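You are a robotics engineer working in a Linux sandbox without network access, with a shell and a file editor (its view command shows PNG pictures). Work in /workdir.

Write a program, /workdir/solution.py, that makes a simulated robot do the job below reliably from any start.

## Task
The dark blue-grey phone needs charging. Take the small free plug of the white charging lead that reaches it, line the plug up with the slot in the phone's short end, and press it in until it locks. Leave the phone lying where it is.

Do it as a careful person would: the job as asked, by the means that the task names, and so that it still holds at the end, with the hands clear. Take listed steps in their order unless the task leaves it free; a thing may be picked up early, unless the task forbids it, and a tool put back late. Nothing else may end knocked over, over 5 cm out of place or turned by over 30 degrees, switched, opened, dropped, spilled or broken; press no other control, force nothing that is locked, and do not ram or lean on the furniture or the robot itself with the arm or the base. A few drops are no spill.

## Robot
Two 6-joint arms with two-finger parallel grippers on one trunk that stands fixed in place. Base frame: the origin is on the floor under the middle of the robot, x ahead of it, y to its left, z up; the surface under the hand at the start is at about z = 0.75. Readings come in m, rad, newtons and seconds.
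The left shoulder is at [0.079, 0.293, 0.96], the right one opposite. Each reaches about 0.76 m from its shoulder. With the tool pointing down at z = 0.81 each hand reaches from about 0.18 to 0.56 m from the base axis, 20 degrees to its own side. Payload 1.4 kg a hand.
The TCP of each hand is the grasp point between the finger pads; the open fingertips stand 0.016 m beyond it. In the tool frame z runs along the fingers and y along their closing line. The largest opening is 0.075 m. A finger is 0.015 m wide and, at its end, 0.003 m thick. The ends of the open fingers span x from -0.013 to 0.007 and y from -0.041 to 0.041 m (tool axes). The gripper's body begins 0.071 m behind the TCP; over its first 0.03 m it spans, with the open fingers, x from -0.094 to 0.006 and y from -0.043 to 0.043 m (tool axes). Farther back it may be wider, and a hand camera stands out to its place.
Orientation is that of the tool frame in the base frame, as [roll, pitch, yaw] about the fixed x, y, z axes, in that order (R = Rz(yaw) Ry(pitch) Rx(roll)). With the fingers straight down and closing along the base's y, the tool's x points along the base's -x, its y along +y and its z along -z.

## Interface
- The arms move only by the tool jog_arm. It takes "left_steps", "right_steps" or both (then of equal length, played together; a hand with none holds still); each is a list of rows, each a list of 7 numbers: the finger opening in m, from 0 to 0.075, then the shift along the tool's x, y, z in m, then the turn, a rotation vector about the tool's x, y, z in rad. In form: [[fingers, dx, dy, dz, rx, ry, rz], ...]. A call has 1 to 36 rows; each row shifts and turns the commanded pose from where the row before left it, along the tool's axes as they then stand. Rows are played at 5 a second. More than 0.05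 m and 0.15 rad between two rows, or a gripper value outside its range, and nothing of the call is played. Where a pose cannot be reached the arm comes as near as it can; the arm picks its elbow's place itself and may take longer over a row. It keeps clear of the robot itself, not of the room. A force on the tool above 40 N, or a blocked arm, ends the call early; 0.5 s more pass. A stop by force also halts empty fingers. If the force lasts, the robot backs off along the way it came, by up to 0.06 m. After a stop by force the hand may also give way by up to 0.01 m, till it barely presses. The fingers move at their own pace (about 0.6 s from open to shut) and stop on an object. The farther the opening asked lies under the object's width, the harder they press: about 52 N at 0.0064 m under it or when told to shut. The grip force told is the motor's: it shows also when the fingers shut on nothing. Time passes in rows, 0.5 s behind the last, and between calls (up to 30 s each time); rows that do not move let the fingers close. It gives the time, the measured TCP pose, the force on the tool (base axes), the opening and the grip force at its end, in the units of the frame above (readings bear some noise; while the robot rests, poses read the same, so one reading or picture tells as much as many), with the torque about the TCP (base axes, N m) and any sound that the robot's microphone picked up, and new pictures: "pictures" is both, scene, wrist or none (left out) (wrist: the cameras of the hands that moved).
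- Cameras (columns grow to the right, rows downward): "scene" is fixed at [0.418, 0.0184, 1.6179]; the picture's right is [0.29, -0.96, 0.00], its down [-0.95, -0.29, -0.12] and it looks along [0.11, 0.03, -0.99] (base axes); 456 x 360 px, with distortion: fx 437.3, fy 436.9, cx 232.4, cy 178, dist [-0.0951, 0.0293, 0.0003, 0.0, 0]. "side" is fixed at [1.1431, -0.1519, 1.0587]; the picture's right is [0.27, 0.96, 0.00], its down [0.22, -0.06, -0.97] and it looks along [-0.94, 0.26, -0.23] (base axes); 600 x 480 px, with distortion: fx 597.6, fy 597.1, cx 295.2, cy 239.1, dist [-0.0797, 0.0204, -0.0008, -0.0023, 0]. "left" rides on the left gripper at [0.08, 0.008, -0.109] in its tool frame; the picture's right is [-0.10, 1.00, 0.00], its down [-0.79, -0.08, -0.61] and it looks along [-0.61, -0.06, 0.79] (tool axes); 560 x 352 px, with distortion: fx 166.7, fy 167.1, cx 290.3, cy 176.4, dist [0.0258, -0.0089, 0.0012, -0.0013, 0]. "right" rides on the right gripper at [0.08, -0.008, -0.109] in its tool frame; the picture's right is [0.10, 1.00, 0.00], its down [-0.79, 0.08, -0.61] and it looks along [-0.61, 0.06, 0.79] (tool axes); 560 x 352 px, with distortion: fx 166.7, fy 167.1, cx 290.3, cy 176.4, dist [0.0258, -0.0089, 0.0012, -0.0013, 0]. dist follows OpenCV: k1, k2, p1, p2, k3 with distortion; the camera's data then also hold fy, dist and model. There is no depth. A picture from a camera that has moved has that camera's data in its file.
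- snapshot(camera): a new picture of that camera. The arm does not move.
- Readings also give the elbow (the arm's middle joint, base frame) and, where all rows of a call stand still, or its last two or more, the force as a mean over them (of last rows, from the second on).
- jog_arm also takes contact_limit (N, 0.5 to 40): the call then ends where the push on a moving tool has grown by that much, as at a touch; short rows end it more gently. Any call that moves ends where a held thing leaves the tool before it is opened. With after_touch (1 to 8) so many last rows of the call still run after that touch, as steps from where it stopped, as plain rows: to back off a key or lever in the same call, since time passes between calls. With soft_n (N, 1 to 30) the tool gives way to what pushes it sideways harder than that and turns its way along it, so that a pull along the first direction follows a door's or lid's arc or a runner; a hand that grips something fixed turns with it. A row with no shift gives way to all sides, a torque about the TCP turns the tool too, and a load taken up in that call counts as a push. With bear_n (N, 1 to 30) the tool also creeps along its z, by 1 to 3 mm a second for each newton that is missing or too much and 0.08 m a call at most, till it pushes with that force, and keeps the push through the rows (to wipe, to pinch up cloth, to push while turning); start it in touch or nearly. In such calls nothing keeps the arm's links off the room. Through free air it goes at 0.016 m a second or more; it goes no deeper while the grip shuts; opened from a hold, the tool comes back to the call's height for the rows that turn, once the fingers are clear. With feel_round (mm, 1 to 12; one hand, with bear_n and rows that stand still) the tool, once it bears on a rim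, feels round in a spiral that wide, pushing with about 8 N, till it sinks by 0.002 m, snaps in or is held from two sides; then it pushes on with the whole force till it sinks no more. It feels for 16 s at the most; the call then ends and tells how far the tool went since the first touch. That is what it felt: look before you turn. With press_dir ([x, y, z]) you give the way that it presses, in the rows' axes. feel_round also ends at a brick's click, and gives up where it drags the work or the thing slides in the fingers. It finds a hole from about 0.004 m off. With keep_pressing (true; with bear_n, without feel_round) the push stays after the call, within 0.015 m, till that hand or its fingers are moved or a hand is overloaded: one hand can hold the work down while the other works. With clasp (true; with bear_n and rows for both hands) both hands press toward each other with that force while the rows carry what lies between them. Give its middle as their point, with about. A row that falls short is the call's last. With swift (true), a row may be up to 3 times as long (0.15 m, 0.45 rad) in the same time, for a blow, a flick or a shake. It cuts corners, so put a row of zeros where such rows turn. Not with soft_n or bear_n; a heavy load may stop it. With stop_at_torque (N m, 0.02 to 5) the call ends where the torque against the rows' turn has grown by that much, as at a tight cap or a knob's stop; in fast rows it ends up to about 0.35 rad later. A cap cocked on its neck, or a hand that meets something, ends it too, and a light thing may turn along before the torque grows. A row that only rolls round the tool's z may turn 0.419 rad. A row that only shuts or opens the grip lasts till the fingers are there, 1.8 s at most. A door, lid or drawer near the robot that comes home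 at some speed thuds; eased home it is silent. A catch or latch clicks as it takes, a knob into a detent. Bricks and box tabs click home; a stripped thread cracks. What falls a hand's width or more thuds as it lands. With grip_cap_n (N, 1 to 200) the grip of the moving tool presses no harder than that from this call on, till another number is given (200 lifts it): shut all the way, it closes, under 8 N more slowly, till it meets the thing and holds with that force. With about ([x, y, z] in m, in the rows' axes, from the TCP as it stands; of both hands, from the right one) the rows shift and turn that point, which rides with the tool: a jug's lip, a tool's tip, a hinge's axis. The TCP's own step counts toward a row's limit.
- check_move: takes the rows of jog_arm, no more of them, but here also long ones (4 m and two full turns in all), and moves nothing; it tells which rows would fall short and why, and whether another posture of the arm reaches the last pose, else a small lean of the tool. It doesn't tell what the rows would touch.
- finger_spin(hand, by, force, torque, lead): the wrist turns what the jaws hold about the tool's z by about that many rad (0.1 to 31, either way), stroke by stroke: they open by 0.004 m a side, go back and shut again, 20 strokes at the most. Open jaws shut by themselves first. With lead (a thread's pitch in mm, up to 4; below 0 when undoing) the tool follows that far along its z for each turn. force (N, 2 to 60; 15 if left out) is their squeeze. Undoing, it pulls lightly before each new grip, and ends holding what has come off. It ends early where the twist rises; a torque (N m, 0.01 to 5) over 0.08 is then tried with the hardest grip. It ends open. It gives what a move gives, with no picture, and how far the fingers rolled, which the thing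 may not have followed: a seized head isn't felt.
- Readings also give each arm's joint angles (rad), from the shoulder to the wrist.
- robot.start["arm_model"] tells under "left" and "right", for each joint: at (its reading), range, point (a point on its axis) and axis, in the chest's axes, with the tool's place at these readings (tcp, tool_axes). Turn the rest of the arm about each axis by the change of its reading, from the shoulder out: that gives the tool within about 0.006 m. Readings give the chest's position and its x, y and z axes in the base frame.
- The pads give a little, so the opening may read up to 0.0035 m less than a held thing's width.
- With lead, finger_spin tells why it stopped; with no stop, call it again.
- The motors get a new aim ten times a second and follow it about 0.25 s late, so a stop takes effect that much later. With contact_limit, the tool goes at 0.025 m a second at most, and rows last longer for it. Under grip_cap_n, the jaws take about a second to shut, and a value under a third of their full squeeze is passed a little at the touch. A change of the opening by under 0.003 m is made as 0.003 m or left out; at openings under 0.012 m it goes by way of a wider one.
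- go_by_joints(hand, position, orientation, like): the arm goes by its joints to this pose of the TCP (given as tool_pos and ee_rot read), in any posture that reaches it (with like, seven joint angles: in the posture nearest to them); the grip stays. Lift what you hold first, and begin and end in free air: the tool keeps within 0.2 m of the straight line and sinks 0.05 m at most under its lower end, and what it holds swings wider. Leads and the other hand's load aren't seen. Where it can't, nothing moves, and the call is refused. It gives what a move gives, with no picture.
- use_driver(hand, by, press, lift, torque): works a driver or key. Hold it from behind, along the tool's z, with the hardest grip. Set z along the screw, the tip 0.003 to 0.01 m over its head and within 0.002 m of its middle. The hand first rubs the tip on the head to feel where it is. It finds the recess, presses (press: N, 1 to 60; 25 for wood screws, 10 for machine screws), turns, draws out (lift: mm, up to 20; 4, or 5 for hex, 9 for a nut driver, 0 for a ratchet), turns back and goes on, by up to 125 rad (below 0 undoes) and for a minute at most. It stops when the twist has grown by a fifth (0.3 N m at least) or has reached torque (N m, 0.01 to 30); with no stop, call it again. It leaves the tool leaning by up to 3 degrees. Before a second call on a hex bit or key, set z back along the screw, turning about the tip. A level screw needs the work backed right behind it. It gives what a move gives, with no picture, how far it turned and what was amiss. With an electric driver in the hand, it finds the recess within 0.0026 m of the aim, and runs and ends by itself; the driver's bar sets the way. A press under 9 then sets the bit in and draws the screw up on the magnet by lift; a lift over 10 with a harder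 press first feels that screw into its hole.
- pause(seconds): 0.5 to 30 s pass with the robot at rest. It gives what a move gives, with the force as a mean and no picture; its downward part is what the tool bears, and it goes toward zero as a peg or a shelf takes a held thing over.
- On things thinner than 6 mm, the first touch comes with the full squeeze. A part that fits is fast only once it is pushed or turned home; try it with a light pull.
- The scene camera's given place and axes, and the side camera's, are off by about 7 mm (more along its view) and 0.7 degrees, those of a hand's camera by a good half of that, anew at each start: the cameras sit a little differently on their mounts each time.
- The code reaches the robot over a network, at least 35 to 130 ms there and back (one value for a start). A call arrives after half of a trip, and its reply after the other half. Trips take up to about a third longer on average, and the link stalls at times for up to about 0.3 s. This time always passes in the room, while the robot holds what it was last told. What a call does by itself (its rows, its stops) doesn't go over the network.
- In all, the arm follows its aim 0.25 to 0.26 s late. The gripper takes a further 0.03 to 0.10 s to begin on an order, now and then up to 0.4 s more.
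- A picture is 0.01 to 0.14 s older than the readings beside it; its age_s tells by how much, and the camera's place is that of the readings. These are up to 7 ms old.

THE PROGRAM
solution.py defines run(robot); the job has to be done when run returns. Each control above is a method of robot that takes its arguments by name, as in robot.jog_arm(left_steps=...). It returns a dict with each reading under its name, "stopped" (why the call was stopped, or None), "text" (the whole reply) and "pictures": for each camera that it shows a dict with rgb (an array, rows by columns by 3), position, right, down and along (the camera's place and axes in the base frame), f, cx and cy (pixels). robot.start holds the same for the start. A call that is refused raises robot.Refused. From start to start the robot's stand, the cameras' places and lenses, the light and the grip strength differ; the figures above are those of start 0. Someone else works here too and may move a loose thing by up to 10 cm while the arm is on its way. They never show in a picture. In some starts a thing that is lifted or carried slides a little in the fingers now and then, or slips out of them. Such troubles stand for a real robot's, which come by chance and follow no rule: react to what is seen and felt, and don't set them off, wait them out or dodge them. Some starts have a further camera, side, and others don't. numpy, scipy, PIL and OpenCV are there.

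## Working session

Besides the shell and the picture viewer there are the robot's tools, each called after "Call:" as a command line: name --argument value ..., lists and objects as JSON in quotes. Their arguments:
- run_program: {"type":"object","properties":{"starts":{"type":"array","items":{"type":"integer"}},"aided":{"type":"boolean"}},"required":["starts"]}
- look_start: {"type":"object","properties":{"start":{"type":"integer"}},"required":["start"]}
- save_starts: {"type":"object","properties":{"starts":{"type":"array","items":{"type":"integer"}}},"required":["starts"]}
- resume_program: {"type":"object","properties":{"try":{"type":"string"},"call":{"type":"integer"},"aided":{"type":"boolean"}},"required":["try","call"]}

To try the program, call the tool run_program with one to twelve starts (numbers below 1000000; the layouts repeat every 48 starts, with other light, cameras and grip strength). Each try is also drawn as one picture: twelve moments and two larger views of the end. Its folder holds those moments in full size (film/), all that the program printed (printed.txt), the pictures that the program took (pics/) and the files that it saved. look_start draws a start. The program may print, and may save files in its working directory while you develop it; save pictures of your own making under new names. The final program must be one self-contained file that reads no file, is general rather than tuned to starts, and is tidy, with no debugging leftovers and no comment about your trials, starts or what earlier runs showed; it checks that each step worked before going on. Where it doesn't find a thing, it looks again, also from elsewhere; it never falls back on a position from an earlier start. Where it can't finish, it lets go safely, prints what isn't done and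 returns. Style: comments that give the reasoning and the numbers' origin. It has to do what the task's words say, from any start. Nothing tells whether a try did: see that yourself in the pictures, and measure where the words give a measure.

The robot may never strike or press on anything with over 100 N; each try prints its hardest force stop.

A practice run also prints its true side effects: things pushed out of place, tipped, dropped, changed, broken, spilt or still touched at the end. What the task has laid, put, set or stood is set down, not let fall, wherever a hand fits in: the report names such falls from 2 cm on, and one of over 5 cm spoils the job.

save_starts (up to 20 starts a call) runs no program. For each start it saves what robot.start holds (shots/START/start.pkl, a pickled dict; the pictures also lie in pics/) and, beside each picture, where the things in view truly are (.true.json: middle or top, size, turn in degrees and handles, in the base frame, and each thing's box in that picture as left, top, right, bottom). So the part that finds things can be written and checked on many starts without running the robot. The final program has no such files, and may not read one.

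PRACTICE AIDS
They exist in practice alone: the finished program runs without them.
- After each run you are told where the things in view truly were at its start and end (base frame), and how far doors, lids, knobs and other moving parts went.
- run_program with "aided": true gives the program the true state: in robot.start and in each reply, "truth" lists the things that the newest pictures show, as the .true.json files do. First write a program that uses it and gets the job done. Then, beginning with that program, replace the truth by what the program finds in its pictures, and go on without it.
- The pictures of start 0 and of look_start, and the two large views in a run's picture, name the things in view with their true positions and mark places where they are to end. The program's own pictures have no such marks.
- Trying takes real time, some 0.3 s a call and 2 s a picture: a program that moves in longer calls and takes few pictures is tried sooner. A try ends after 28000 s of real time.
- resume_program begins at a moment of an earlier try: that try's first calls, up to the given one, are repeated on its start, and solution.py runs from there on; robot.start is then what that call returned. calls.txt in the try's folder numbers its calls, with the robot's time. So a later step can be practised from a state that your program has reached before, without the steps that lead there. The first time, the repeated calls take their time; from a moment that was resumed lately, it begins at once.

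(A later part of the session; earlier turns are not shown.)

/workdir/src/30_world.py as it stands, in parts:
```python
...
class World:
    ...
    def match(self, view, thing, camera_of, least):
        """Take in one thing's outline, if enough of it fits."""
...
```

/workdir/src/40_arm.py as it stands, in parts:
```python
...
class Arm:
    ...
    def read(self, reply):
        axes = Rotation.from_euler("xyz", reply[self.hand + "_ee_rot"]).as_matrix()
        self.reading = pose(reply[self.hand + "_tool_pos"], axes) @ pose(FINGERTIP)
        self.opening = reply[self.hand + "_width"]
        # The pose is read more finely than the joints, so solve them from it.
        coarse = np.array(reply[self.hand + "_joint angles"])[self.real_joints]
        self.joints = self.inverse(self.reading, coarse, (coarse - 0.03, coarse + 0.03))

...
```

```bash
cd /workdir; cat runs/028_start4/printed.txt; cut -c1-330 runs/028_start4/trace.txt
```

```text
plug_in
survey
park left right
raise_hand left
raise_hand right
    1 t2 l6 [340.0 269.9 170.1] l24.5 r0.1 h-14.8 lead [ -3  -9   9 -10  -5  -4] q3 2.17 F[4.7 -0.6 2.4] w74.9 r6 [341.3 -269.8 170.7] l24.7 r0.1 h14.6 lead [ -1 -10  12  -7  -3  -7] q3 2.17 F[1.5 1.7 2.0] w74.9 T tip [140.0 -76.5 -1.2] y-90 p0 ph [530.0 13.0 754.0] 0 90
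    2 snapshot {'camera': 'scene'}
      fit phone_outline 0.94 L[0.0 0.0 0.0][0.0 0.0 0.0] R[0.0 0.0 0.0][0.0 0.0 0.0] ph [517.0 16.7] 89.7 plug [0.0 0.0][0.0 0.0]
      fit plug_outline 0.97 L[0.0 0.0 0.0][0.0 0.0 0.0] R[0.0 0.0 0.0][0.0 0.0 0.0] ph [516.7 16.9] 89.7 plug [575.8 83.3][-1.1 1.9]
hand_over
pick_plug left
    3 t5 l9 [70.1 25.2 77.0] l43.7 r-0.1 h-90.7 lead [ 4 12 -6 -9  5  1] q3 1.91 F[-5.4 4.3 1.0] w74.9 T tip [140.0 -76.5 -1.2] y-90 p0 ph [530.0 13.0 754.0] 0 90
    4 snapshot {'camera': 'left'}
      fit finger_outline 1.00 [4.1 2.9 1.2 -1.1 1.1 -6.1]
      fit phone_outline 0.87 L[-6.2 6.6 -8.8][0.0 2.7 -0.5] R[0.0 0.0 0.0][0.0 0.0 0.0] ph [522.9 10.1] 89.6 plug [582.1 76.4][-1.1 1.9]
      fit plug_outline 0.97 L[-5.4 6.7 -9.1][0.1 2.8 -0.5] R[-0.0 -0.0 -0.0][-0.0 -0.0 -0.0] ph [523.4 10.1] 89.6 plug [583.0 76.4][-0.8 0.9]
    5 t7 l5 [64.5 -28.1 43.0] l43.9 r-0.2 h-90.5 lead [-5  9 -2 -8  1 -5] q3 1.64 F[-3.7 0.9 2.4] w36.0 T tip [140.0 -76.5 -1.2] y-90 p0 ph [530.0 13.0 754.0] 0 90
    6 snapshot {'camera': 'left'}
      fit phone_outline 0.84 L[-6.7 3.3 -9.5][0.4 2.7 -0.4] R[-0.0 -0.0 -0.0][-0.0 -0.0 -0.0] ph [523.3 10.1] 89.8 plug [582.7 76.5][-0.7 0.9]
      fit plug_outline 1.00 L[-6.0 3.5 -9.6][0.3 2.8 -0.6] R[0.0 0.0 0.0][0.0 0.0 0.0] ph [524.1 10.1] 90.0 plug [583.9 76.6][-0.5 -0.5]
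    7 t9 l5 [65.6 -55.1 19.6] l44.2 r-0.1 h-90.3 lead [ -4  14 -12   0  -4  -5] q3 1.53 F[-2.4 1.4 0.7] w36.0 T tip [140.0 -76.5 -1.2] y-90 p0 ph [530.0 13.0 754.0] 0 90
settle left
    8 t10 l1 [66.9 -54.4 7.4] l43.5 r0.3 h-90.3 lead [ -6  13 -14  -3  -8  -8] q3 1.52 F[-6.6 2.8 1.8] w36.0 T tip [140.0 -76.5 -1.2] y-90 p0 ph [530.0 13.0 754.0] 0 90
    9 t11 l1 [67.4 -59.4 12.0] l44.2 r0.1 h-90.5 lead [ -2   8 -11   0  -6  -1] q3 1.51 F[2.2 -2.2 -1.5] w36.0 T tip [140.0 -76.5 -1.2] y-90 p0 ph [530.0 13.0 754.0] 0 90
   10 t12 l1 [66.8 -59.6 12.0] l44.3 r0.1 h-90.5 lead [-2  5 -3 -1 -8  3] q3 1.51 F[1.0 -0.5 0.2] w36.0 T tip [140.0 -76.5 -1.2] y-90 p0 ph [530.0 13.0 754.0] 0 90
     -> False
close_on_plug left
touch_down left
   11 t14 l7 [67.7 -53.1 0.2] l43.0 r0.4 h-90.7 lead [-1 25  8 11 -6  2] q3 1.52 F[-1.0 0.4 4.9] w36.0 T tip [140.0 -76.5 -1.2] y-90 p0 ph [530.0 13.0 754.0] 0 90
settle left
   12 t15 l1 [68.5 -53.4 -0.2] l43.0 r0.4 h-90.6 lead [ 0 32  6 -9 -4  3] q3 1.52 F[-5.1 2.5 5.3] w36.0 T tip [140.0 -76.5 -1.2] y-90 p0 ph [530.0 13.0 754.0] 0 90
   13 t15 l1 [67.9 -53.9 -0.2] l43.3 r0.4 h-90.6 lead [ -1  39   4 -23  -4   5] q3 1.52 F[-7.7 2.8 7.8] w36.0 T tip [140.0 -76.5 -1.2] y-90 p0 ph [530.0 13.0 754.0] 0 90
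   14 t16 l1 [66.6 -57.4 -0.3] l44.1 r-0.1 h-90.4 lead [  0  36   3 -18  -2   4] q3 1.52 F[-7.2 2.2 7.3] w35.8 T tip [140.0 -76.5 -1.2] y-90 p0 ph [530.0 13.0 754.0] 0 90
     -> True
   15 t17 l1 [66.9 -58.1 1.4] l44.2 r-0.1 h-90.4 lead [ 1  3  0 -1  0  1] q3 1.52 F[-3.2 0.2 1.9] w36.0 T tip [140.0 -76.5 -1.2] y-90 p0 ph [530.0 13.0 754.0] 0 90
   16 t19 l4 [65.8 -57.9 1.5] l44.2 r-0.2 h-90.6 lead [ 0  4 -1  1  2  2] q3 1.52 F[0.2 -0.7 0.4] w10.6 T tip [140.0 -76.5 -1.2] y-90 p0 ph [530.0 13.0 754.0] 0 90
raise_hand left
   17 t20 l2 [68.1 -53.4 16.4] l42.9 r0.5 h-90.6 lead [  0 -23  -3   0  -1   0] q3 1.51 F[-0.6 -0.3 -3.2] w10.6 tip [140.9 -71.8 13.4] T tip [142.0 -71.5 12.5] y-90 p-1 ph [530.0 13.0 754.0] 0 90
   18 t23 l12 [-50.2 78.1 34.1] l44.2 r-0.8 h-75.1 lead [  4  14 -12  15   5   6] q3 1.43 F[-3.0 6.7 -0.6] w10.6 tip [27.6 60.3 31.5] T tip [33.5 55.1 34.1] y-74 p1 ph [530.0 13.0 754.0] 0 90
lay_plug
   19 t24 l3 [-51.8 76.2 18.5] l44.3 r-1.2 h-75.0 lead [  1   9   9 -11   0  -2] q3 1.44 F[-1.1 1.4 1.0] w10.6 tip [26.0 58.4 16.0] T tip [32.5 54.1 18.1] y-74 p1 ph [530.0 13.0 754.0] 0 90
touch_down left
   20 t26 l7 [-48.5 81.8 -0.8] l43.3 r-0.1 h-75.3 lead [ -1  18   9  -3 -12  -1] q3 1.46 F[2.6 -5.0 2.3] w10.6 tip [29.2 64.0 -3.7] T tip [36.5 59.1 -0.9] y-74 p1 ph [530.0 13.0 754.0] 0 90
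let_go_of_plug
   21 t27 l1 [-48.5 81.7 -0.1] l43.5 r-0.1 h-75.2 lead [-1  1  1 -1 -4 -2] q3 1.46 F[-1.3 2.5 -0.8] w10.6 T tip [36.5 59.1 -1.2] y-74 p0 ph [530.0 13.0 754.0] 0 90
   22 t29 l4 [-40.8 83.0 0.6] l43.7 r1.9 h-75.0 lead [  1   2   2 -31 -21   4] q3 1.46 F[0.0 0.6 0.8] w35.5 T tip [43.0 57.2 1.0] y-57 p4 ph [530.0 13.0 754.0] 0 90
raise_hand left
   23 t30 l5 [-37.4 84.5 60.1] l43.3 r2.9 h-75.0 lead [  2 -16  -9   7   1   2] q3 1.39 F[0.2 -0.8 -2.9] w35.5 T tip [46.4 57.5 1.2] y-55 p5 ph [530.0 13.0 754.0] 0 90
survey
park left right
raise_hand left
   24 t31 l1 [-36.5 84.5 62.6] l43.1 r3.1 h-75.1 lead [  2 -11 -11  19   2   4] q3 1.39 F[0.2 -0.7 -1.5] w35.5 T tip [46.4 57.5 1.2] y-55 p5 ph [530.0 13.0 754.0] 0 90
raise_hand right
   25 t34 l12 [259.2 184.9 165.5] l24.6 r0.1 h-104.8 lead [ -5  -7 -10  11  -7  -6] q3 2.19 F[3.4 -1.8 -1.1] w35.5 r12 [-280.3 183.4 169.8] l24.7 r0.2 h-75.0 lead [ 2 -8  7 -5  2 -1] q3 2.18 F[1.8 2.1 0.6] w74.9 T tip [46.4 57.5 1.2] y-55 p5 ph [530.0 13.0 754.0] 0 90
   26 snapshot {'camera': 'scene'}
      fit phone_outline 1.00 L[-8.3 5.0 -9.7][0.5 2.8 -0.4] R[0.0 0.0 0.0][0.0 0.0 0.0] ph [521.7 11.7] 89.5 plug [581.4 78.0][-0.7 -0.5]
      fit plug_outline 0.95 L[-8.2 5.0 -9.7][0.5 2.8 -0.4] R[0.0 0.0 0.0][0.0 0.0 0.0] ph [521.7 11.7] 89.5 plug [450.7 -23.1][33.6 1.8]
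pick_plug right
   27 t38 r10 [-40.0 72.8 76.6] l45.5 r0.2 h-56.3 lead [  6   8   0 -14   2  -4] q3 2.06 F[-5.6 -3.3 1.1] w74.9 T tip [46.4 57.5 1.2] y-55 p5 ph [530.0 13.0 754.0] 0 90
   28 snapshot {'camera': 'right'}
      fit finger_outline 1.00 [1.5 4.5 6.4 -2.3 2.0 1.3]
      fit phone_outline 0.97 L[-4.3 5.8 -9.7][0.5 2.8 -0.4] R[-8.4 -1.8 4.2][-0.8 -1.6 1.0] ph [525.6 12.5] 89.5 plug [454.7 -22.4][33.7 1.8]
      fit plug_outline 0.95 L[-4.0 6.2 -9.7][0.4 2.8 -0.5] R[-8.3 -1.0 4.8][-0.6 -1.4 1.1] ph [526.1 12.9] 89.5 plug [454.9 -22.3][34.2 5.0]
   29 t40 r3 [-37.4 74.4 41.9] l47.8 r0.2 h-55.5 lead [ -1   9  -1 -11  -1  -6] q3 2.06 F[-0.3 0.4 2.1] w36.0 T tip [46.4 57.5 1.2] y-55 p5 ph [530.0 13.0 754.0] 0 90
   30 snapshot {'camera': 'right'}
      fit phone_outline 0.99 L[-4.0 6.1 -9.7][0.4 2.8 -0.5] R[-9.3 -0.3 3.7][-0.5 -1.5 0.9] ph [526.2 12.8] 89.5 plug [455.0 -22.4][34.2 5.0]
      fit plug_outline 0.95 L[-3.9 6.3 -9.7][0.4 2.8 -0.5] R[-9.1 0.0 3.6][-0.5 -1.5 1.0] ph [526.2 13.0] 89.5 plug [454.9 -22.3][34.1 5.0]
   31 t41 r3 [-35.6 72.6 20.6] l48.2 r0.0 h-55.6 lead [ -4  11   4 -11  -6  -6] q3 2.06 F[-1.8 0.2 1.4] w36.0 T tip [46.4 57.5 1.2] y-55 p5 ph [530.0 13.0 754.0] 0 90
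settle right
   32 t42 r1 [-38.7 73.9 6.7] l47.4 r-0.1 h-55.3 lead [ -2   7   7 -13  -5  -3] q3 2.06 F[-0.4 0.7 3.0] w36.0 T tip [46.4 57.5 1.2] y-55 p5 ph [530.0 13.0 754.0] 0 90
     -> True
close_on_plug right
touch_down right
   33 t44 r7 [-40.1 76.9 0.9] l46.9 r0.0 h-55.3 lead [ 0 28  6  9  0  1] q3 2.07 F[-3.7 -1.5 7.2] w36.0 T tip [46.4 57.5 1.2] y-55 p5 ph [530.0 13.0 754.0] 0 90
settle right
   34 t45 r1 [-38.7 77.6 0.5] l47.0 r-0.0 h-55.1 lead [ -3  40   3 -13   1   2] q3 2.07 F[-6.1 -5.1 11.3] w36.0 T tip [46.4 57.5 1.2] y-55 p5 ph [530.0 13.0 754.0] 0 90
   35 t46 r1 [-38.5 74.3 0.6] l47.8 r-0.0 h-55.6 lead [ -3  43  -2 -14  -4  -2] q3 2.07 F[-6.2 -3.7 10.7] w36.0 T tip [46.4 57.5 1.2] y-55 p5 ph [530.0 13.0 754.0] 0 90
   36 t47 r1 [-37.9 73.2 0.8] l48.1 r0.0 h-55.5 lead [ -3  41  -5 -14  -4  -3] q3 2.07 F[-6.7 -3.1 9.8] w36.0 T tip [46.4 57.5 1.2] y-55 p5 ph [530.0 13.0 754.0] 0 90
     -> True
   37 t48 r1 [-37.0 72.1 2.2] l48.6 r-0.0 h-55.6 lead [-1  1 -1  8 -3 -1] q3 2.07 F[1.2 0.6 1.8] w36.0 T tip [46.4 57.5 1.2] y-55 p5 ph [530.0 13.0 754.0] 0 90
   38 t49 r4 [-36.9 72.3 2.2] l48.5 r-0.0 h-55.5 lead [-2  1 -1  6 -2  0] q3 2.07 F[0.3 -0.4 0.2] w10.8 T tip [46.2 57.4 1.2] y-56 p5 ph [530.0 13.0 754.0] 0 90
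raise_hand right
   39 t50 r2 [-39.5 74.6 22.0] l47.8 r0.0 h-55.5 lead [  3 -16  -6  11   3   1] q3 2.07 F[2.5 2.9 -4.1] w10.8 tip [43.6 59.8 20.7] T tip [44.2 60.4 20.0] y-56 p4 ph [530.0 13.0 754.0] 0 90
bring_plug
   40 t53 r13 [-115.4 3.9 35.0] l43.1 r0.0 h-10.3 lead [ -4   8  -2  -4 -10  -9] q3 1.45 F[-9.8 0.0 1.2] w10.8 tip [-24.6 0.7 32.2] T tip [-26.8 -1.1 32.5] y-11 p-1 ph [530.0 13.0 754.0] 0 90
hold_phone
   41 t56 l12 [55.4 -2.5 82.9] l43.7 r0.8 h-179.4 lead [  4  15 -15  15 -11  -4] q3 1.18 F[-10.4 2.1 0.9] w74.6 tip [-24.6 0.7 32.2] T tip [-26.8 -1.1 32.5] y-11 p-1 ph [530.0 13.0 754.0] 0 90
   42 snapshot {'camera': 'left'}
      fit phone_outline 1.00 L[-3.9 9.8 -3.7][1.6 -0.1 -3.5] R[-9.0 0.0 3.5][-0.4 -1.5 1.0] ph [526.2 13.0] 89.5 plug [454.9 -22.3][34.1 5.0]
   43 t58 l5 [51.6 -3.1 37.2] l44.6 r0.5 h-179.7 lead [ 3 10  6 -2  7 -5] q3 1.27 F[5.6 0.1 0.4] w74.6 tip [-24.8 0.4 32.4] T tip [-26.8 -1.1 32.5] y-11 p-1 ph [530.0 13.0 754.0] 0 90
   44 snapshot {'camera': 'left'}
      fit phone_outline 0.98 L[-4.7 9.9 -4.3][1.8 0.0 -3.7] R[-9.0 0.0 3.5][-0.4 -1.5 1.0] ph [526.2 13.0] 89.5 plug [454.9 -22.3][34.1 5.0]
settle left
   45 t59 l1 [53.2 1.9 12.1] l43.9 r-0.6 h-179.9 lead [ 4 11  1  2  6 -5] q3 1.29 F[-2.9 2.1 2.2] w74.6 tip [-24.9 0.3 32.3] T tip [-27.8 -1.1 32.5] y-11 p-1 ph [530.0 13.0 754.0] 0 90
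   46 t60 l1 [52.5 0.8 13.9] l44.0 r-0.3 h180.0 lead [ 5  7 -1  0  8 -5] q3 1.29 F[2.5 -0.2 0.2] w74.6 tip [-24.9 0.3 32.3] T tip [-27.8 -1.1 32.5] y-11 p-1 ph [530.0 13.0 754.0] 0 90
   47 t61 l1 [52.3 0.9 13.5] l43.9 r-0.3 h180.0 lead [ 5  6  0 -3  7 -5] q3 1.29 F[-4.6 1.7 1.4] w74.6 tip [-24.9 0.2 32.3] T tip [-27.8 -1.1 32.5] y-11 p-1 ph [530.0 13.0 754.0] 0 90
   48 t62 l1 [51.9 -0.5 14.8] l44.0 r-0.1 h180.0 lead [ 5  6  2 -4  8 -5] q3 1.29 F[-4.9 1.0 0.4] w74.6 tip [-25.0 0.2 32.3] T tip [-27.8 -1.1 32.5] y-11 p-1 ph [530.0 13.0 754.0] 0 90
     -> True
touch_down left
   49 t64 l7 [55.0 2.5 -0.1] l43.2 r-0.7 h-179.7 lead [ 1 20  8 -2  9 -1] q3 1.30 F[0.7 -0.1 2.2] w74.6 tip [-25.0 0.2 32.3] T tip [-27.8 -2.1 32.5] y-11 p-1 ph [529.0 13.0 754.0] 0 90
   50 t65 l1 [55.1 2.1 1.1] l43.3 r-0.6 h-179.7 lead [ 1  2  1 -1  2  0] q3 1.30 F[-2.1 0.3 0.4] w74.6 tip [-25.1 0.1 32.3] T tip [-27.8 -2.1 32.5] y-11 p-1 ph [529.0 13.0 754.0] 0 90
   51 t66 l4 [54.8 1.7 1.1] l43.3 r-0.5 h-179.6 lead [ 0  2  1  1  1 -1] q3 1.30 F[-1.0 0.1 1.9] w71.0 tip [-25.0 0.1 32.5] T tip [-26.8 -4.1 32.5] y-11 p-1 ph [528.0 12.0 754.0] 0 90
feel_into_slot
   52 t68 l6 [56.0 4.1 -3.3] l42.6 r-1.1 h-179.6 lead [-2 62 40 57 78  3] q3 1.30 F[-5.2 1.3 10.7] w71.0 tip [-25.1 0.1 32.4] T tip [-26.8 -4.1 32.5] y-11 p-1 ph [528.0 12.0 754.0] 0 90
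   53 snapshot {'camera': 'right'}
      fit phone_outline 0.91 L[-4.7 9.8 -4.3][1.8 0.0 -3.6] R[-5.5 -0.9 2.8][0.5 -1.3 0.5] ph [526.1 13.0] 89.4 plug [454.9 -22.4][34.1 4.9]
   54 t70 r4 [-104.3 1.0 16.4] l43.1 r-0.2 h-10.2 lead [  5  13 -14  -1  -7   6] q3 1.44 F[-4.3 -2.1 1.5] w10.8 tip [-13.5 -2.2 13.6] T tip [-16.8 -3.1 14.5] y-11 p-1 ph [528.0 12.0 754.0] 0 90
settle right
   55 t71 r1 [-99.1 1.0 8.1] l43.3 r0.6 h-10.2 lead [ 6  8 -5 -9 -6  3] q3 1.42 F[-2.0 -0.8 1.1] w10.8 tip [-8.3 -2.2 5.4] T tip [-11.8 -3.1 5.5] y-11 p-1 ph [528.0 12.0 754.0] 0 90
     -> True
touch_down right
   56 t73 r7 [-100.5 3.7 0.7] l41.6 r1.0 h-10.2 lead [ 8 16  1  6 27  1] q3 1.41 F[-4.8 -1.8 4.0] w10.8 tip [-9.7 0.5 -2.6] T tip [-12.8 -1.1 -1.8] y-11 p-2 ph [528.0 12.0 754.0] 0 90
settle right
   57 t74 r1 [-99.8 3.4 1.5] l41.1 r0.8 h-10.5 lead [ 13   9   2 -14  26   1] q3 1.41 F[4.9 -0.5 2.1] w10.8 tip [-9.0 0.1 -1.9] T tip [-11.9 -1.4 -1.1] y-12 p-3 ph [528.0 12.0 754.0] 0 90
   58 t74 r1 [-94.3 1.3 1.6] l41.2 r-0.2 h-10.1 lead [  8   5   8 -19  19   1] q3 1.41 F[-2.9 -1.3 2.3] w10.8 tip [-3.5 -1.9 -1.8] T tip [-6.8 -3.1 -1.1] y-11 p-3 ph [528.0 12.0 754.0] 0 90
   59 t75 r1 [-94.3 1.0 1.6] l41.0 r-0.3 h-10.1 lead [  4   5  13 -26   9   0] q3 1.41 F[1.8 0.0 -0.6] w10.8 tip [-3.5 -2.2 -1.8] T tip [-6.8 -3.1 -1.1] y-11 p-3 ph [528.0 12.0 754.0] 0 90
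     -> True
settle right
   60 t76 r1 [-93.2 -1.0 0.9] l41.3 r-0.8 h-10.3 lead [ 6 23 -4 -6  1  1] q3 1.41 F[-1.7 -1.4 2.9] w10.8 tip [-2.4 -4.2 -2.4] T tip [-5.8 -6.1 -2.1] y-11 p-3 ph [528.0 12.0 754.0] 0 90
   61 t77 r1 [-92.4 -1.3 0.8] l41.3 r-0.3 h-10.1 lead [ 10  21   0 -10  -2   5] q3 1.39 F[-7.0 -2.6 4.1] w10.8 tip [-1.6 -4.5 -2.5] T tip [-4.8 -6.1 -2.1] y-11 p-3 ph [528.0 12.0 754.0] 0 90
   62 t78 r1 [-89.4 -1.0 1.8] l41.4 r-0.5 h-9.9 lead [ 7  8 -1 -6 -6  7] q3 1.39 F[-2.8 -1.3 0.7] w10.8 tip [1.4 -4.1 -1.6] T tip [-1.8 -6.1 -0.8] y-11 p-2 ph [528.0 12.0 754.0] 0 90
   63 t79 r1 [-89.1 -0.8 1.8] l41.4 r-0.5 h-9.9 lead [  5   6   0  -4 -11   9] q3 1.39 F[-0.2 -0.5 0.9] w10.8 tip [1.7 -3.9 -1.6] T tip [-1.8 -5.1 -0.8] y-11 p-2 ph [528.0 12.0 754.0] 0 90
     -> True
press (2, np.float64(-10.0), -2, (3, 0, -3)) (3, np.float64(-10.0), -2, (7, 0, -3))
   64 t80 l5 [53.0 3.3 -1.9] l43.2 r-0.7 h-179.8 lead [20 60 34 36 22  1] q3 1.30 F[2.6 3.3 10.1] w71.0 r5 [-86.1 0.4 1.9] l41.7 r-0.2 h-9.6 lead [ 36  15  -4 -24 -84   5] q3 1.39 F[3.8 -4.7 2.5] w10.8 tip [4.7 -2.6 -1.3] T tip [-0.8 -5.1 -2.1] y-11 p-3 ph [528.0 12.0 754.0] 0 90
press (6, np.float64(-10.0), 5, (7, 0, -3)) (3, np.float64(-10.0), 2, (7, 0, -3))
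   65 t83 l9 [53.2 3.2 -2.0] l43.2 r-0.7 h-179.7 lead [21 61 31 39 22 -1] q3 1.30 F[2.4 2.9 11.6] w71.0 r9 [-84.4 0.4 1.5] l46.5 r-0.0 h-9.8 lead [ 43  15  -7  -8 -62   2] q3 1.45 F[-4.6 -8.5 3.8] w10.8 tip [6.3 -2.6 -0.2] T tip [0.2 -5.1 -0.6] y-11 p2 ph [528.0 12.0 754.0] 0 90
press (3, np.float64(-10.0), 1, (4, np.float64(2.0), 0))
   66 t84 l3 [55.2 3.1 -2.5] l42.8 r-0.7 h-179.6 lead [ 6 59 29 20 56  9] q3 1.30 F[-2.5 2.0 10.4] w71.0 r3 [-84.8 3.3 1.9] l44.9 r0.8 h-10.0 lead [ 33   2  -1  10 -65   7] q3 1.43 F[-4.0 -6.1 0.4] w10.8 tip [5.9 0.2 -0.3] T tip [1.2 -2.1 0.1] y-11 p1 ph [528.0 12.0 754.0] 0 90
press (3, np.float64(-10.0), 1, (4, np.float64(4.0), 0))
   67 t85 l3 [55.7 2.1 -2.2] l42.8 r-0.6 h-179.7 lead [  2  55  28 -10  70  17] q3 1.30 F[-6.3 2.6 10.1] w71.0 r3 [-84.2 4.1 2.1] l44.9 r0.9 h-9.9 lead [ 39  -1  25  44 -82  16] q3 1.43 F[6.4 -4.3 -1.1] w10.8 tip [6.5 1.0 -0.1] T tip [0.2 -2.1 0.1] y-11 p1 ph [528.0 13.0 754.0] 0 90
press (3, np.float64(-10.0), 1, (4, np.float64(5.0), 0))
   68 t87 l3 [56.1 1.8 -2.0] l42.7 r-0.6 h-179.6 lead [  0  54  25 -22  75  18] q3 1.30 F[-1.0 2.3 9.8] w71.0 r3 [-84.1 5.6 1.8] l45.1 r0.9 h-9.9 lead [ 44   4  23  72 -88  19] q3 1.45 F[5.7 -5.4 -0.5] w10.8 tip [6.7 2.5 -0.4] T tip [0.2 -1.1 0.1] y-11 p1 ph [528.0 13.0 754.0] 0 90
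press (3, np.float64(-5.0), 1, (7, np.float64(3.0), 0))
   69 t88 l3 [54.2 2.8 -1.6] l43.0 r-0.6 h-179.8 lead [14 57 25 -5 40 13] q3 1.30 F[2.7 2.3 10.7] w71.0 r3 [-83.1 4.6 2.6] l44.4 r-0.4 h-5.2 lead [  46   10  -10   32 -138    5] q3 1.38 F[-0.8 -6.1 -1.0] w10.8 tip [7.8 3.0 0.2] T tip [0.4 -1.0 -0.2] y-7 p0 ph [528.0 13.0 754.0] 0 90
press (3, 0, 1, (7, np.float64(3.0), 0))
   70 t89 l3 [54.3 3.0 -1.6] l43.0 r-0.6 h-179.8 lead [14 57 26 -7 40 14] q3 1.30 F[2.5 3.1 9.9] w71.0 r3 [-83.2 3.4 3.1] l43.8 r-0.6 h-0.1 lead [  45   13  -12   31 -145    6] q3 1.28 F[-3.7 -7.0 -0.1] w10.8 tip [7.8 3.4 0.6] T tip [0.5 -0.6 -0.5] y-2 p-1 ph [528.0 13.0 754.0] 0 90
press (3, 0, 0, (10, 0, 0))
   71 t90 l3 [52.9 3.7 -1.5] l43.3 r-0.7 h180.0 lead [32 58 32 20 -2  6] q3 1.30 F[1.8 4.2 10.5] w71.0 r3 [-82.0 2.5 3.7] l43.7 r-0.4 h0.1 lead [  57   -6  -16  -65 -152    0] q3 1.26 F[-11.8 -11.7 0.4] w10.8 tip [9.0 2.6 1.1] T tip [0.5 -0.3 -0.5] y-1 p-1 ph [528.0 13.0 754.0] 0 90
press_home
press (10, 0, 0, (20, 0, 0)) (2, 0, 0, (20, 0, 0))
   72 t93 l12 [51.8 4.6 -0.9] l43.4 r-0.7 h179.7 lead [ 65  56  23 -24 -89   8] q3 1.30 F[-2.0 11.9 10.1] w71.0 r12 [-71.8 3.5 5.4] l44.7 r-0.7 h0.9 lead [ 102  -14  -33 -122 -291   -3] q3 1.25 F[0.5 -17.2 -0.9] w10.8 tip [19.2 3.9 3.2] T tip [6.5 -0.3 0.8] y-1 p0 ph [528.0 15.0 755.0] 0 90 heard: snap
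press (8, 0, 0, (0, 0, 0))
   73 t96 l8 [58.2 3.3 -3.0] l42.6 r-0.8 h-179.8 lead [ 2 63 38 54 79 15] q3 1.30 F[2.5 0.3 11.0] w71.0 r8 [-78.0 2.3 3.3] l43.2 r0.1 h-0.4 lead [11 -4  1 -5 -4  6] q3 1.24 F[3.4 -1.2 -0.2] w10.8 tip [13.1 2.2 0.5] T tip [6.5 0.4 0.5] y-2 p-1 ph [528.0 15.0 754.0] 0 90
let_go_of_plug
   74 t96 r1 [-79.0 2.1 2.9] l43.2 r0.1 h-0.5 lead [ 2  0 -2  2  0  0] q3 1.24 F[0.0 0.9 0.8] w10.8 T tip [6.5 0.4 0.5] y-2 p-1 ph [528.0 15.0 754.0] 0 90
   75 t98 r4 [-78.7 2.2 2.9] l43.2 r0.1 h-0.5 lead [ 1  0 -3  3  0 -1] q3 1.24 F[-1.8 -0.5 -0.9] w35.8 T tip [6.5 0.0 -0.2] y0 p0 ph [528.0 15.0 754.0] 0 90
raise_hand right
   76 t100 r5 [-80.4 6.5 58.0] l42.9 r1.3 h-0.5 lead [  1 -16 -16  10   2   3] q3 1.18 F[-5.5 -0.6 -2.1] w35.8 T tip [6.5 0.0 -0.2] y0 p0 ph [528.0 15.0 754.0] 0 90
let_go_of_phone
   77 t101 l4 [57.2 2.3 0.6] l43.0 r-0.4 h-179.9 lead [ 1  7 -2  2  6  1] q3 1.30 F[-3.6 2.1 1.7] w71.0 T tip [6.5 0.0 -0.2] y0 p0 ph [528.0 15.0 754.0] 0 90
   78 t103 l4 [57.4 2.2 0.5] l43.0 r-0.4 h-179.9 lead [ 1  7 -2  2  6  2] q3 1.30 F[-3.8 1.5 1.0] w74.9 T tip [6.5 0.0 -0.2] y0 p0 ph [528.0 15.0 754.0] 0 90
raise_hand left
   79 t104 l5 [58.8 5.5 58.4] l42.7 r-1.5 h-179.9 lead [  1 -19  -8   7   0   0] q3 1.23 F[0.4 -0.4 -2.2] w74.9 T tip [6.5 0.4 -0.2] y0 p0 ph [526.0 15.0 754.0] 1 90
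park left right
raise_hand left
   80 t105 l1 [59.7 7.6 61.5] l42.4 r-2.2 h-180.0 lead [  0 -15  -4   4   0   2] q3 1.21 F[-2.5 0.8 -2.1] w74.9 T tip [6.5 0.4 -0.2] y0 p0 ph [526.0 15.0 754.0] 1 90
raise_hand right
   81 t106 r1 [-81.5 8.2 60.4] l42.6 r1.9 h-0.5 lead [  1 -12 -14  12   0  -1] q3 1.16 F[-2.1 -0.7 -2.8] w35.8 T tip [6.5 0.4 -0.2] y0 p0 ph [526.0 15.0 754.0] 1 90
   82 t109 l12 [252.3 186.4 169.3] l25.3 r-0.2 h-104.7 lead [-6 -7  1 10  4 -2] q3 2.16 F[3.5 -0.2 0.3] w74.9 r12 [-282.7 182.0 168.6] l24.9 r0.2 h-73.7 lead [ -4 -11   4   2   7   8] q3 2.15 F[3.7 0.8 -0.5] w35.8 T tip [6.5 0.4 -0.2] y0 p0 ph [526.0 15.0 754.0] 1 90
```

View /workdir/runs/028_start4/film.png

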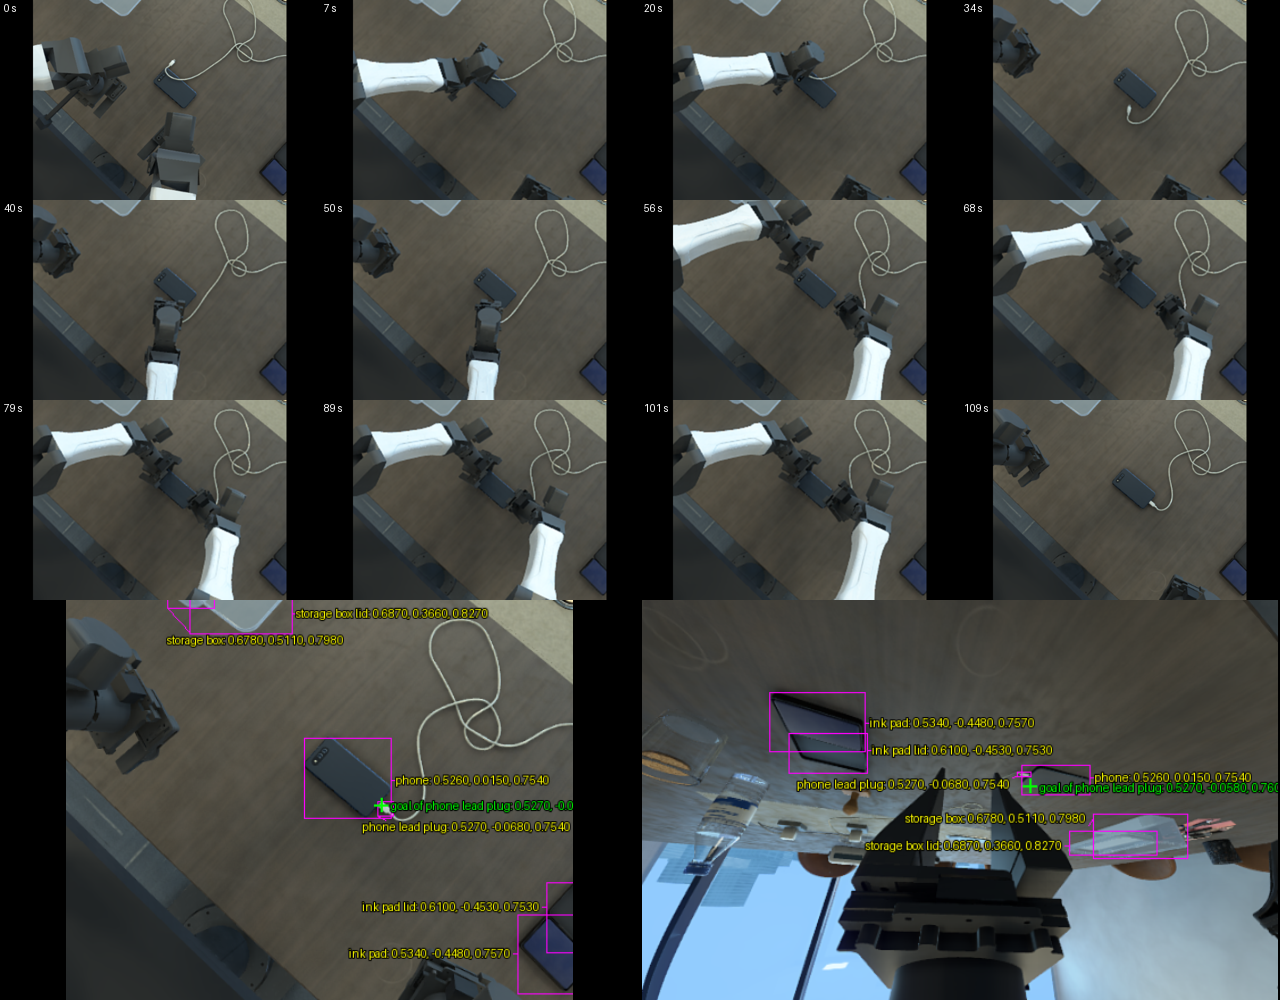

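```bash
cd /workdir
cat > dev/sum.py <<'E'
import sys,glob,re,os
def steps(d):
    out=[];cur=None
    for l in open(d+'/trace.txt'):
        if not l.startswith(' '): out.append([l.strip(),[]])
        elif out: out[-1][1].append(l.rstrip())
    return out
def tip(l):
    m=re.search(r'T tip \[(.*?)\] (y\S+) (p\S+)',l); e=re.search(r' tip \[(.*?)\] T',l)
    return (f"({m[1]} {m[2]} {m[3]})" if m else '')+(f"e({e[1]})" if e and '-e' in sys.argv else '')
for d in sorted(glob.glob(f'/workdir/runs/{sys.argv[1]}*'),key=lambda d:int(d.split('start')[1])):
    txt=open(d+'/trace.txt').read(); S=steps(d)
    fits=re.findall(r'fit (\w\w)\w+ (\d\.\d\d)',txt); low=[a+b for a,b in fits if float(b)<.8]
    st=re.findall(r'^ +(\d+) t.*?(stopped in row \d+ \((\w+) hand\): .{22}|would meet the other arm|out of reach)',txt,re.M)
    pr=[]; 
    for i,(n,ls) in enumerate(S):
        ls=[l for l in ls if re.match(r' +\d+ t',l)]
        if n.startswith('press (') and ls: pr.append(ls[-1].split()[0]+tip(ls[-1])+('SNAP' if 'snap' in ls[-1] else ''))
    n=re.findall(r'^ +(\d+) t(\d+)',txt,re.M)[-1]
    print(os.path.basename(d),n,'HO' if 'hand_over' in txt else '','SNAP' if 'heard: snap' in txt else 'no snap',open(d+'/printed.txt').read().strip().replace('\n',' / ')[:400],'| low',*low,'| stops',*[f"{a}:{b[15:]}" for a,b,c in st])
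    if '-p' in sys.argv: print('     ',*pr)
E
python3 dev/sum.py 028 -p -e
```

```text
028_start4 ('82', '109') HO SNAP  | low | stops
      64(-0.8 -5.1 -2.1 y-11 p-3)e(4.7 -2.6 -1.3) 65(0.2 -5.1 -0.6 y-11 p2)e(6.3 -2.6 -0.2) 66(1.2 -2.1 0.1 y-11 p1)e(5.9 0.2 -0.3) 67(0.2 -2.1 0.1 y-11 p1)e(6.5 1.0 -0.1) 68(0.2 -1.1 0.1 y-11 p1)e(6.7 2.5 -0.4) 69(0.4 -1.0 -0.2 y-7 p0)e(7.8 3.0 0.2) 70(0.5 -0.6 -0.5 y-2 p-1)e(7.8 3.4 0.6) 71(0.5 -0.3 -0.5 y-1 p-1)e(9.0 2.6 1.1) 72(6.5 -0.3 0.8 y-1 p0)e(19.2 3.9 3.2)SNAP 73(6.5 0.4 0.5 y-2 p-1)e(13.1 2.2 0.5)
```

Call:
run_program --starts '[0,1,2,3,5,6,7,8]' --aided true

```text
start 0: the program ran to its end; ended at 84 s after 65 calls; force stops 0; side effects: phone is still touched; phone lead plug is still touched; picture: runs/029_start0/film.png
truly, at the start (base frame, m): phone lead plug middle [0.64, 0.13, 0.753], turned -90.0 degrees; phone middle [0.58, 0.063, 0.754], turned 180.0 degrees
truly, at the end (base frame, m): phone lead plug middle [0.577, -0.025, 0.754], turned -10.0 degrees; phone middle [0.579, 0.063, 0.754], turned -180.0 degrees; phone lead middle [0.87, -0.118, 0.755]; storage box lid middle [0.737, 0.416, 0.827], turned to 182.3 degrees (shut 0.0, open 182.0); ink pad middle [0.584, -0.398, 0.757], turned -94.0 degrees; ink pad lid middle [0.66, -0.403, 0.753], turned to 179.5 degrees (shut 0.0, open 180.0); rubber stamp middle [0.8, -0.38, 0.789], turned -82.0 degrees
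truly, parts that move: ink pad lid turns from 0 (shut) to 180 (open) degrees: 179.5 at the start, 179.5 to 179.5 on the way, 179.5 at the end; storage box lid turns from 0 (shut) to 182 (open) degrees: 182.3 at the start, 182.3 to 182.3 on the way, 182.3 at the end
Not done: the plug slid past the slot

start 1: the program ran to its end; ended at 36 s after 28 calls; force stops 0; side effects: phone is still touched; phone lead plug is still touched; picture: runs/029_start1/film.png
truly, at the start (base frame, m): phone lead plug middle [0.59, 0.03, 0.753], turned -90.0 degrees; phone middle [0.53, -0.037, 0.754], turned 180.0 degrees; storage box lid middle [0.687, 0.316, 0.827], turned to 182.3 degrees (shut 0.0, open 182.0); ink pad middle [0.534, -0.498, 0.757], turned -94.0 degrees
truly, at the end (base frame, m): phone lead plug middle [0.522, -0.156, 0.787], turned -10.0 degrees; phone middle [0.527, -0.038, 0.754], turned -178.0 degrees; ink pad middle [0.534, -0.498, 0.757], turned -94.0 degrees; phone lead middle [0.854, -0.217, 0.757]; storage box lid middle [0.687, 0.316, 0.827], turned to 182.3 degrees (shut 0.0, open 182.0); ink pad lid middle [0.61, -0.503, 0.753], turned to 179.5 degrees (shut 0.0, open 180.0); rubber stamp middle [0.75, -0.48, 0.789], turned -82.0 degrees
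truly, parts that move: storage box lid turns from 0 (shut) to 182 (open) degrees: 182.3 at the start, 182.3 to 182.3 on the way, 182.3 at the end; ink pad lid turns from 0 (shut) to 180 (open) degrees: 179.5 at the start, 179.5 to 179.5 on the way, 179.5 at the end; black pen button slides from 0 (shut) to 7 (open) mm: -0 at the start, -0 to -0 on the way, -0 at the end
Not done: the fingers do not hold the phone by its sides

start 2: the program ran to its end; ended at 107 s after 79 calls; force stops 0; side effects: none; picture: runs/029_start2/film.png
truly, at the start (base frame, m): phone lead plug middle [0.64, 0.08, 0.753], turned -90.0 degrees; phone middle [0.58, 0.013, 0.754], turned 180.0 degrees; storage box lid middle [0.737, 0.366, 0.827], turned to 182.3 degrees (shut 0.0, open 182.0)
truly, at the end (base frame, m): phone lead plug middle [0.579, -0.066, 0.754], turned 2.0 degrees; phone middle [0.576, 0.017, 0.754], turned -178.0 degrees; ink pad middle [0.584, -0.448, 0.757], turned -94.0 degrees; ink pad lid middle [0.66, -0.453, 0.753], turned to 179.5 degrees (shut 0.0, open 180.0); storage box lid middle [0.737, 0.366, 0.827], turned to 182.3 degrees (shut 0.0, open 182.0)
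truly, parts that move: storage box lid turns from 0 (shut) to 182 (open) degrees: 182.3 at the start, 182.3 to 182.3 on the way, 182.3 at the end; ink pad lid turns from 0 (shut) to 180 (open) degrees: 179.5 at the start, 179.5 to 179.5 on the way, 179.5 at the end

start 3: the program ran to its end; ended at 59 s after 48 calls; force stops 0; side effects: phone is still touched; phone lead plug is still touched; picture: runs/029_start3/film.png
truly, at the start (base frame, m): phone lead plug middle [0.54, 0.08, 0.753], turned -90.0 degrees; phone middle [0.48, 0.013, 0.754], turned 180.0 degrees; storage box lid middle [0.637, 0.366, 0.827], turned to 182.3 degrees (shut 0.0, open 182.0)
truly, at the end (base frame, m): phone lead plug middle [0.476, -0.076, 0.754], turned -11.0 degrees; phone middle [0.478, 0.013, 0.754], turned -179.0 degrees; storage box lid middle [0.637, 0.366, 0.827], turned to 182.3 degrees (shut 0.0, open 182.0); phone lead middle [0.805, -0.164, 0.755]; ink pad middle [0.484, -0.448, 0.757], turned -94.0 degrees; ink pad lid middle [0.56, -0.453, 0.753], turned to 179.5 degrees (shut 0.0, open 180.0)
truly, parts that move: storage box lid turns from 0 (shut) to 182 (open) degrees: 182.3 at the start, 182.3 to 182.3 on the way, 182.3 at the end; ink pad lid turns from 0 (shut) to 180 (open) degrees: 179.5 at the start, 179.5 to 179.5 on the way, 179.5 at the end
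Not done: the plug slid past the slot

start 5: the program ran to its end; ended at 104 s after 83 calls; force stops 0; side effects: none; picture: runs/029_start5/film.png
truly, at the start (base frame, m): phone lead plug middle [0.64, 0.13, 0.753], turned -90.0 degrees; phone middle [0.58, 0.063, 0.754], turned 180.0 degrees; ink pad middle [0.584, -0.398, 0.757], turned -94.0 degrees
truly, at the end (base frame, m): phone lead plug middle [0.583, -0.015, 0.754], turned 2.0 degrees; phone middle [0.58, 0.068, 0.754], turned -178.0 degrees; ink pad middle [0.584, -0.398, 0.757], turned -94.0 degrees; ink pad lid middle [0.66, -0.403, 0.753], turned to 179.5 degrees (shut 0.0, open 180.0); storage box lid middle [0.737, 0.416, 0.827], turned to 182.3 degrees (shut 0.0, open 182.0)
truly, parts that move: ink pad lid turns from 0 (shut) to 180 (open) degrees: 179.5 at the start, 179.5 to 179.5 on the way, 179.5 at the end; storage box lid turns from 0 (shut) to 182 (open) degrees: 182.3 at the start, 182.3 to 182.3 on the way, 182.3 at the end

start 6: the program ran to its end; ended at 57 s after 45 calls; force stops 0; side effects: phone is still touched; phone lead plug is still touched; picture: runs/029_start6/film.png
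truly, at the start (base frame, m): phone lead plug middle [0.59, 0.03, 0.753], turned -90.0 degrees; phone middle [0.53, -0.037, 0.754], turned 180.0 degrees; ink pad middle [0.534, -0.498, 0.757], turned -94.0 degrees
truly, at the end (base frame, m): phone lead plug middle [0.526, -0.129, 0.753], turned -7.0 degrees; phone middle [0.524, -0.04, 0.754], turned -177.0 degrees; phone lead middle [0.856, -0.214, 0.755]; storage box lid middle [0.687, 0.316, 0.827], turned to 182.3 degrees (shut 0.0, open 182.0); ink pad middle [0.534, -0.498, 0.757], turned -94.0 degrees; ink pad lid middle [0.61, -0.503, 0.753], turned to 179.5 degrees (shut 0.0, open 180.0); rubber stamp middle [0.75, -0.48, 0.789], turned -82.0 degrees
truly, parts that move: storage box lid turns from 0 (shut) to 182 (open) degrees: 182.3 at the start, 182.3 to 182.3 on the way, 182.3 at the end; ink pad lid turns from 0 (shut) to 180 (open) degrees: 179.5 at the start, 179.5 to 179.5 on the way, 179.5 at the end
Not done: the plug slid past the slot

start 7: the program ran to its end; ended at 6 s after 4 calls; force stops 0; side effects: none; picture: runs/029_start7/film.png
truly, at the start (base frame, m): phone lead plug middle [0.64, 0.08, 0.753], turned -90.0 degrees; phone middle [0.58, 0.013, 0.754], turned 180.0 degrees; storage box lid middle [0.737, 0.366, 0.827], turned to 182.3 degrees (shut 0.0, open 182.0)
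truly, at the end (base frame, m): phone lead plug middle [0.64, 0.08, 0.753], turned -90.0 degrees; phone middle [0.58, 0.013, 0.754], turned 180.0 degrees; storage box lid middle [0.737, 0.366, 0.827], turned to 182.3 degrees (shut 0.0, open 182.0); ink pad middle [0.584, -0.448, 0.757], turned -94.0 degrees; ink pad lid middle [0.66, -0.453, 0.753], turned to 179.5 degrees (shut 0.0, open 180.0); phone lead middle [0.903, -0.147, 0.755]
truly, parts that move: storage box lid turns from 0 (shut) to 182 (open) degrees: 182.3 at the start, 182.3 to 182.3 on the way, 182.3 at the end; ink pad lid turns from 0 (shut) to 180 (open) degrees: 179.5 at the start, 179.5 to 179.5 on the way, 179.5 at the end
Not done: the plug is not where it was seen

start 8: the program ran to its end; ended at 61 s after 51 calls; force stops 0; side effects: phone is still touched; phone lead plug is still touched; picture: runs/029_start8/film.png
truly, at the start (base frame, m): phone lead plug middle [0.54, 0.08, 0.753], turned -90.0 degrees; phone middle [0.48, 0.013, 0.754], turned 180.0 degrees; ink pad middle [0.484, -0.448, 0.757], turned -94.0 degrees; memo note middle [0.508, 0.693, 0.75], its own corners [[0.488, 0.643, 0.75], [0.558, 0.674, 0.75], [0.527, 0.743, 0.75], [0.457, 0.713, 0.75]], 100% lying open; storage box lid middle [0.637, 0.366, 0.827], turned to 182.3 degrees (shut 0.0, open 182.0); storage box middle [0.628, 0.511, 0.798], turned -87.0 degrees; gel pen middle [0.539, 0.708, 0.755], turned 113.0 degrees
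truly, at the end (base frame, m): phone lead plug middle [0.477, -0.079, 0.754], turned -6.0 degrees; phone middle [0.475, 0.011, 0.754], turned -177.0 degrees; phone lead middle [0.806, -0.164, 0.755]; storage box lid middle [0.637, 0.366, 0.827], turned to 182.3 degrees (shut 0.0, open 182.0); ink pad middle [0.484, -0.448, 0.757], turned -94.0 degrees; ink pad lid middle [0.56, -0.453, 0.753], turned to 179.5 degrees (shut 0.0, open 180.0); rubber stamp middle [0.7, -0.43, 0.789], turned -82.0 degrees
truly, parts that move: storage box lid turns from 0 (shut) to 182 (open) degrees: 182.3 at the start, 182.3 to 182.3 on the way, 182.3 at the end; ink pad lid turns from 0 (shut) to 180 (open) degrees: 179.5 at the start, 179.5 to 179.5 on the way, 179.5 at the end
Not done: the plug slid past the slot
```

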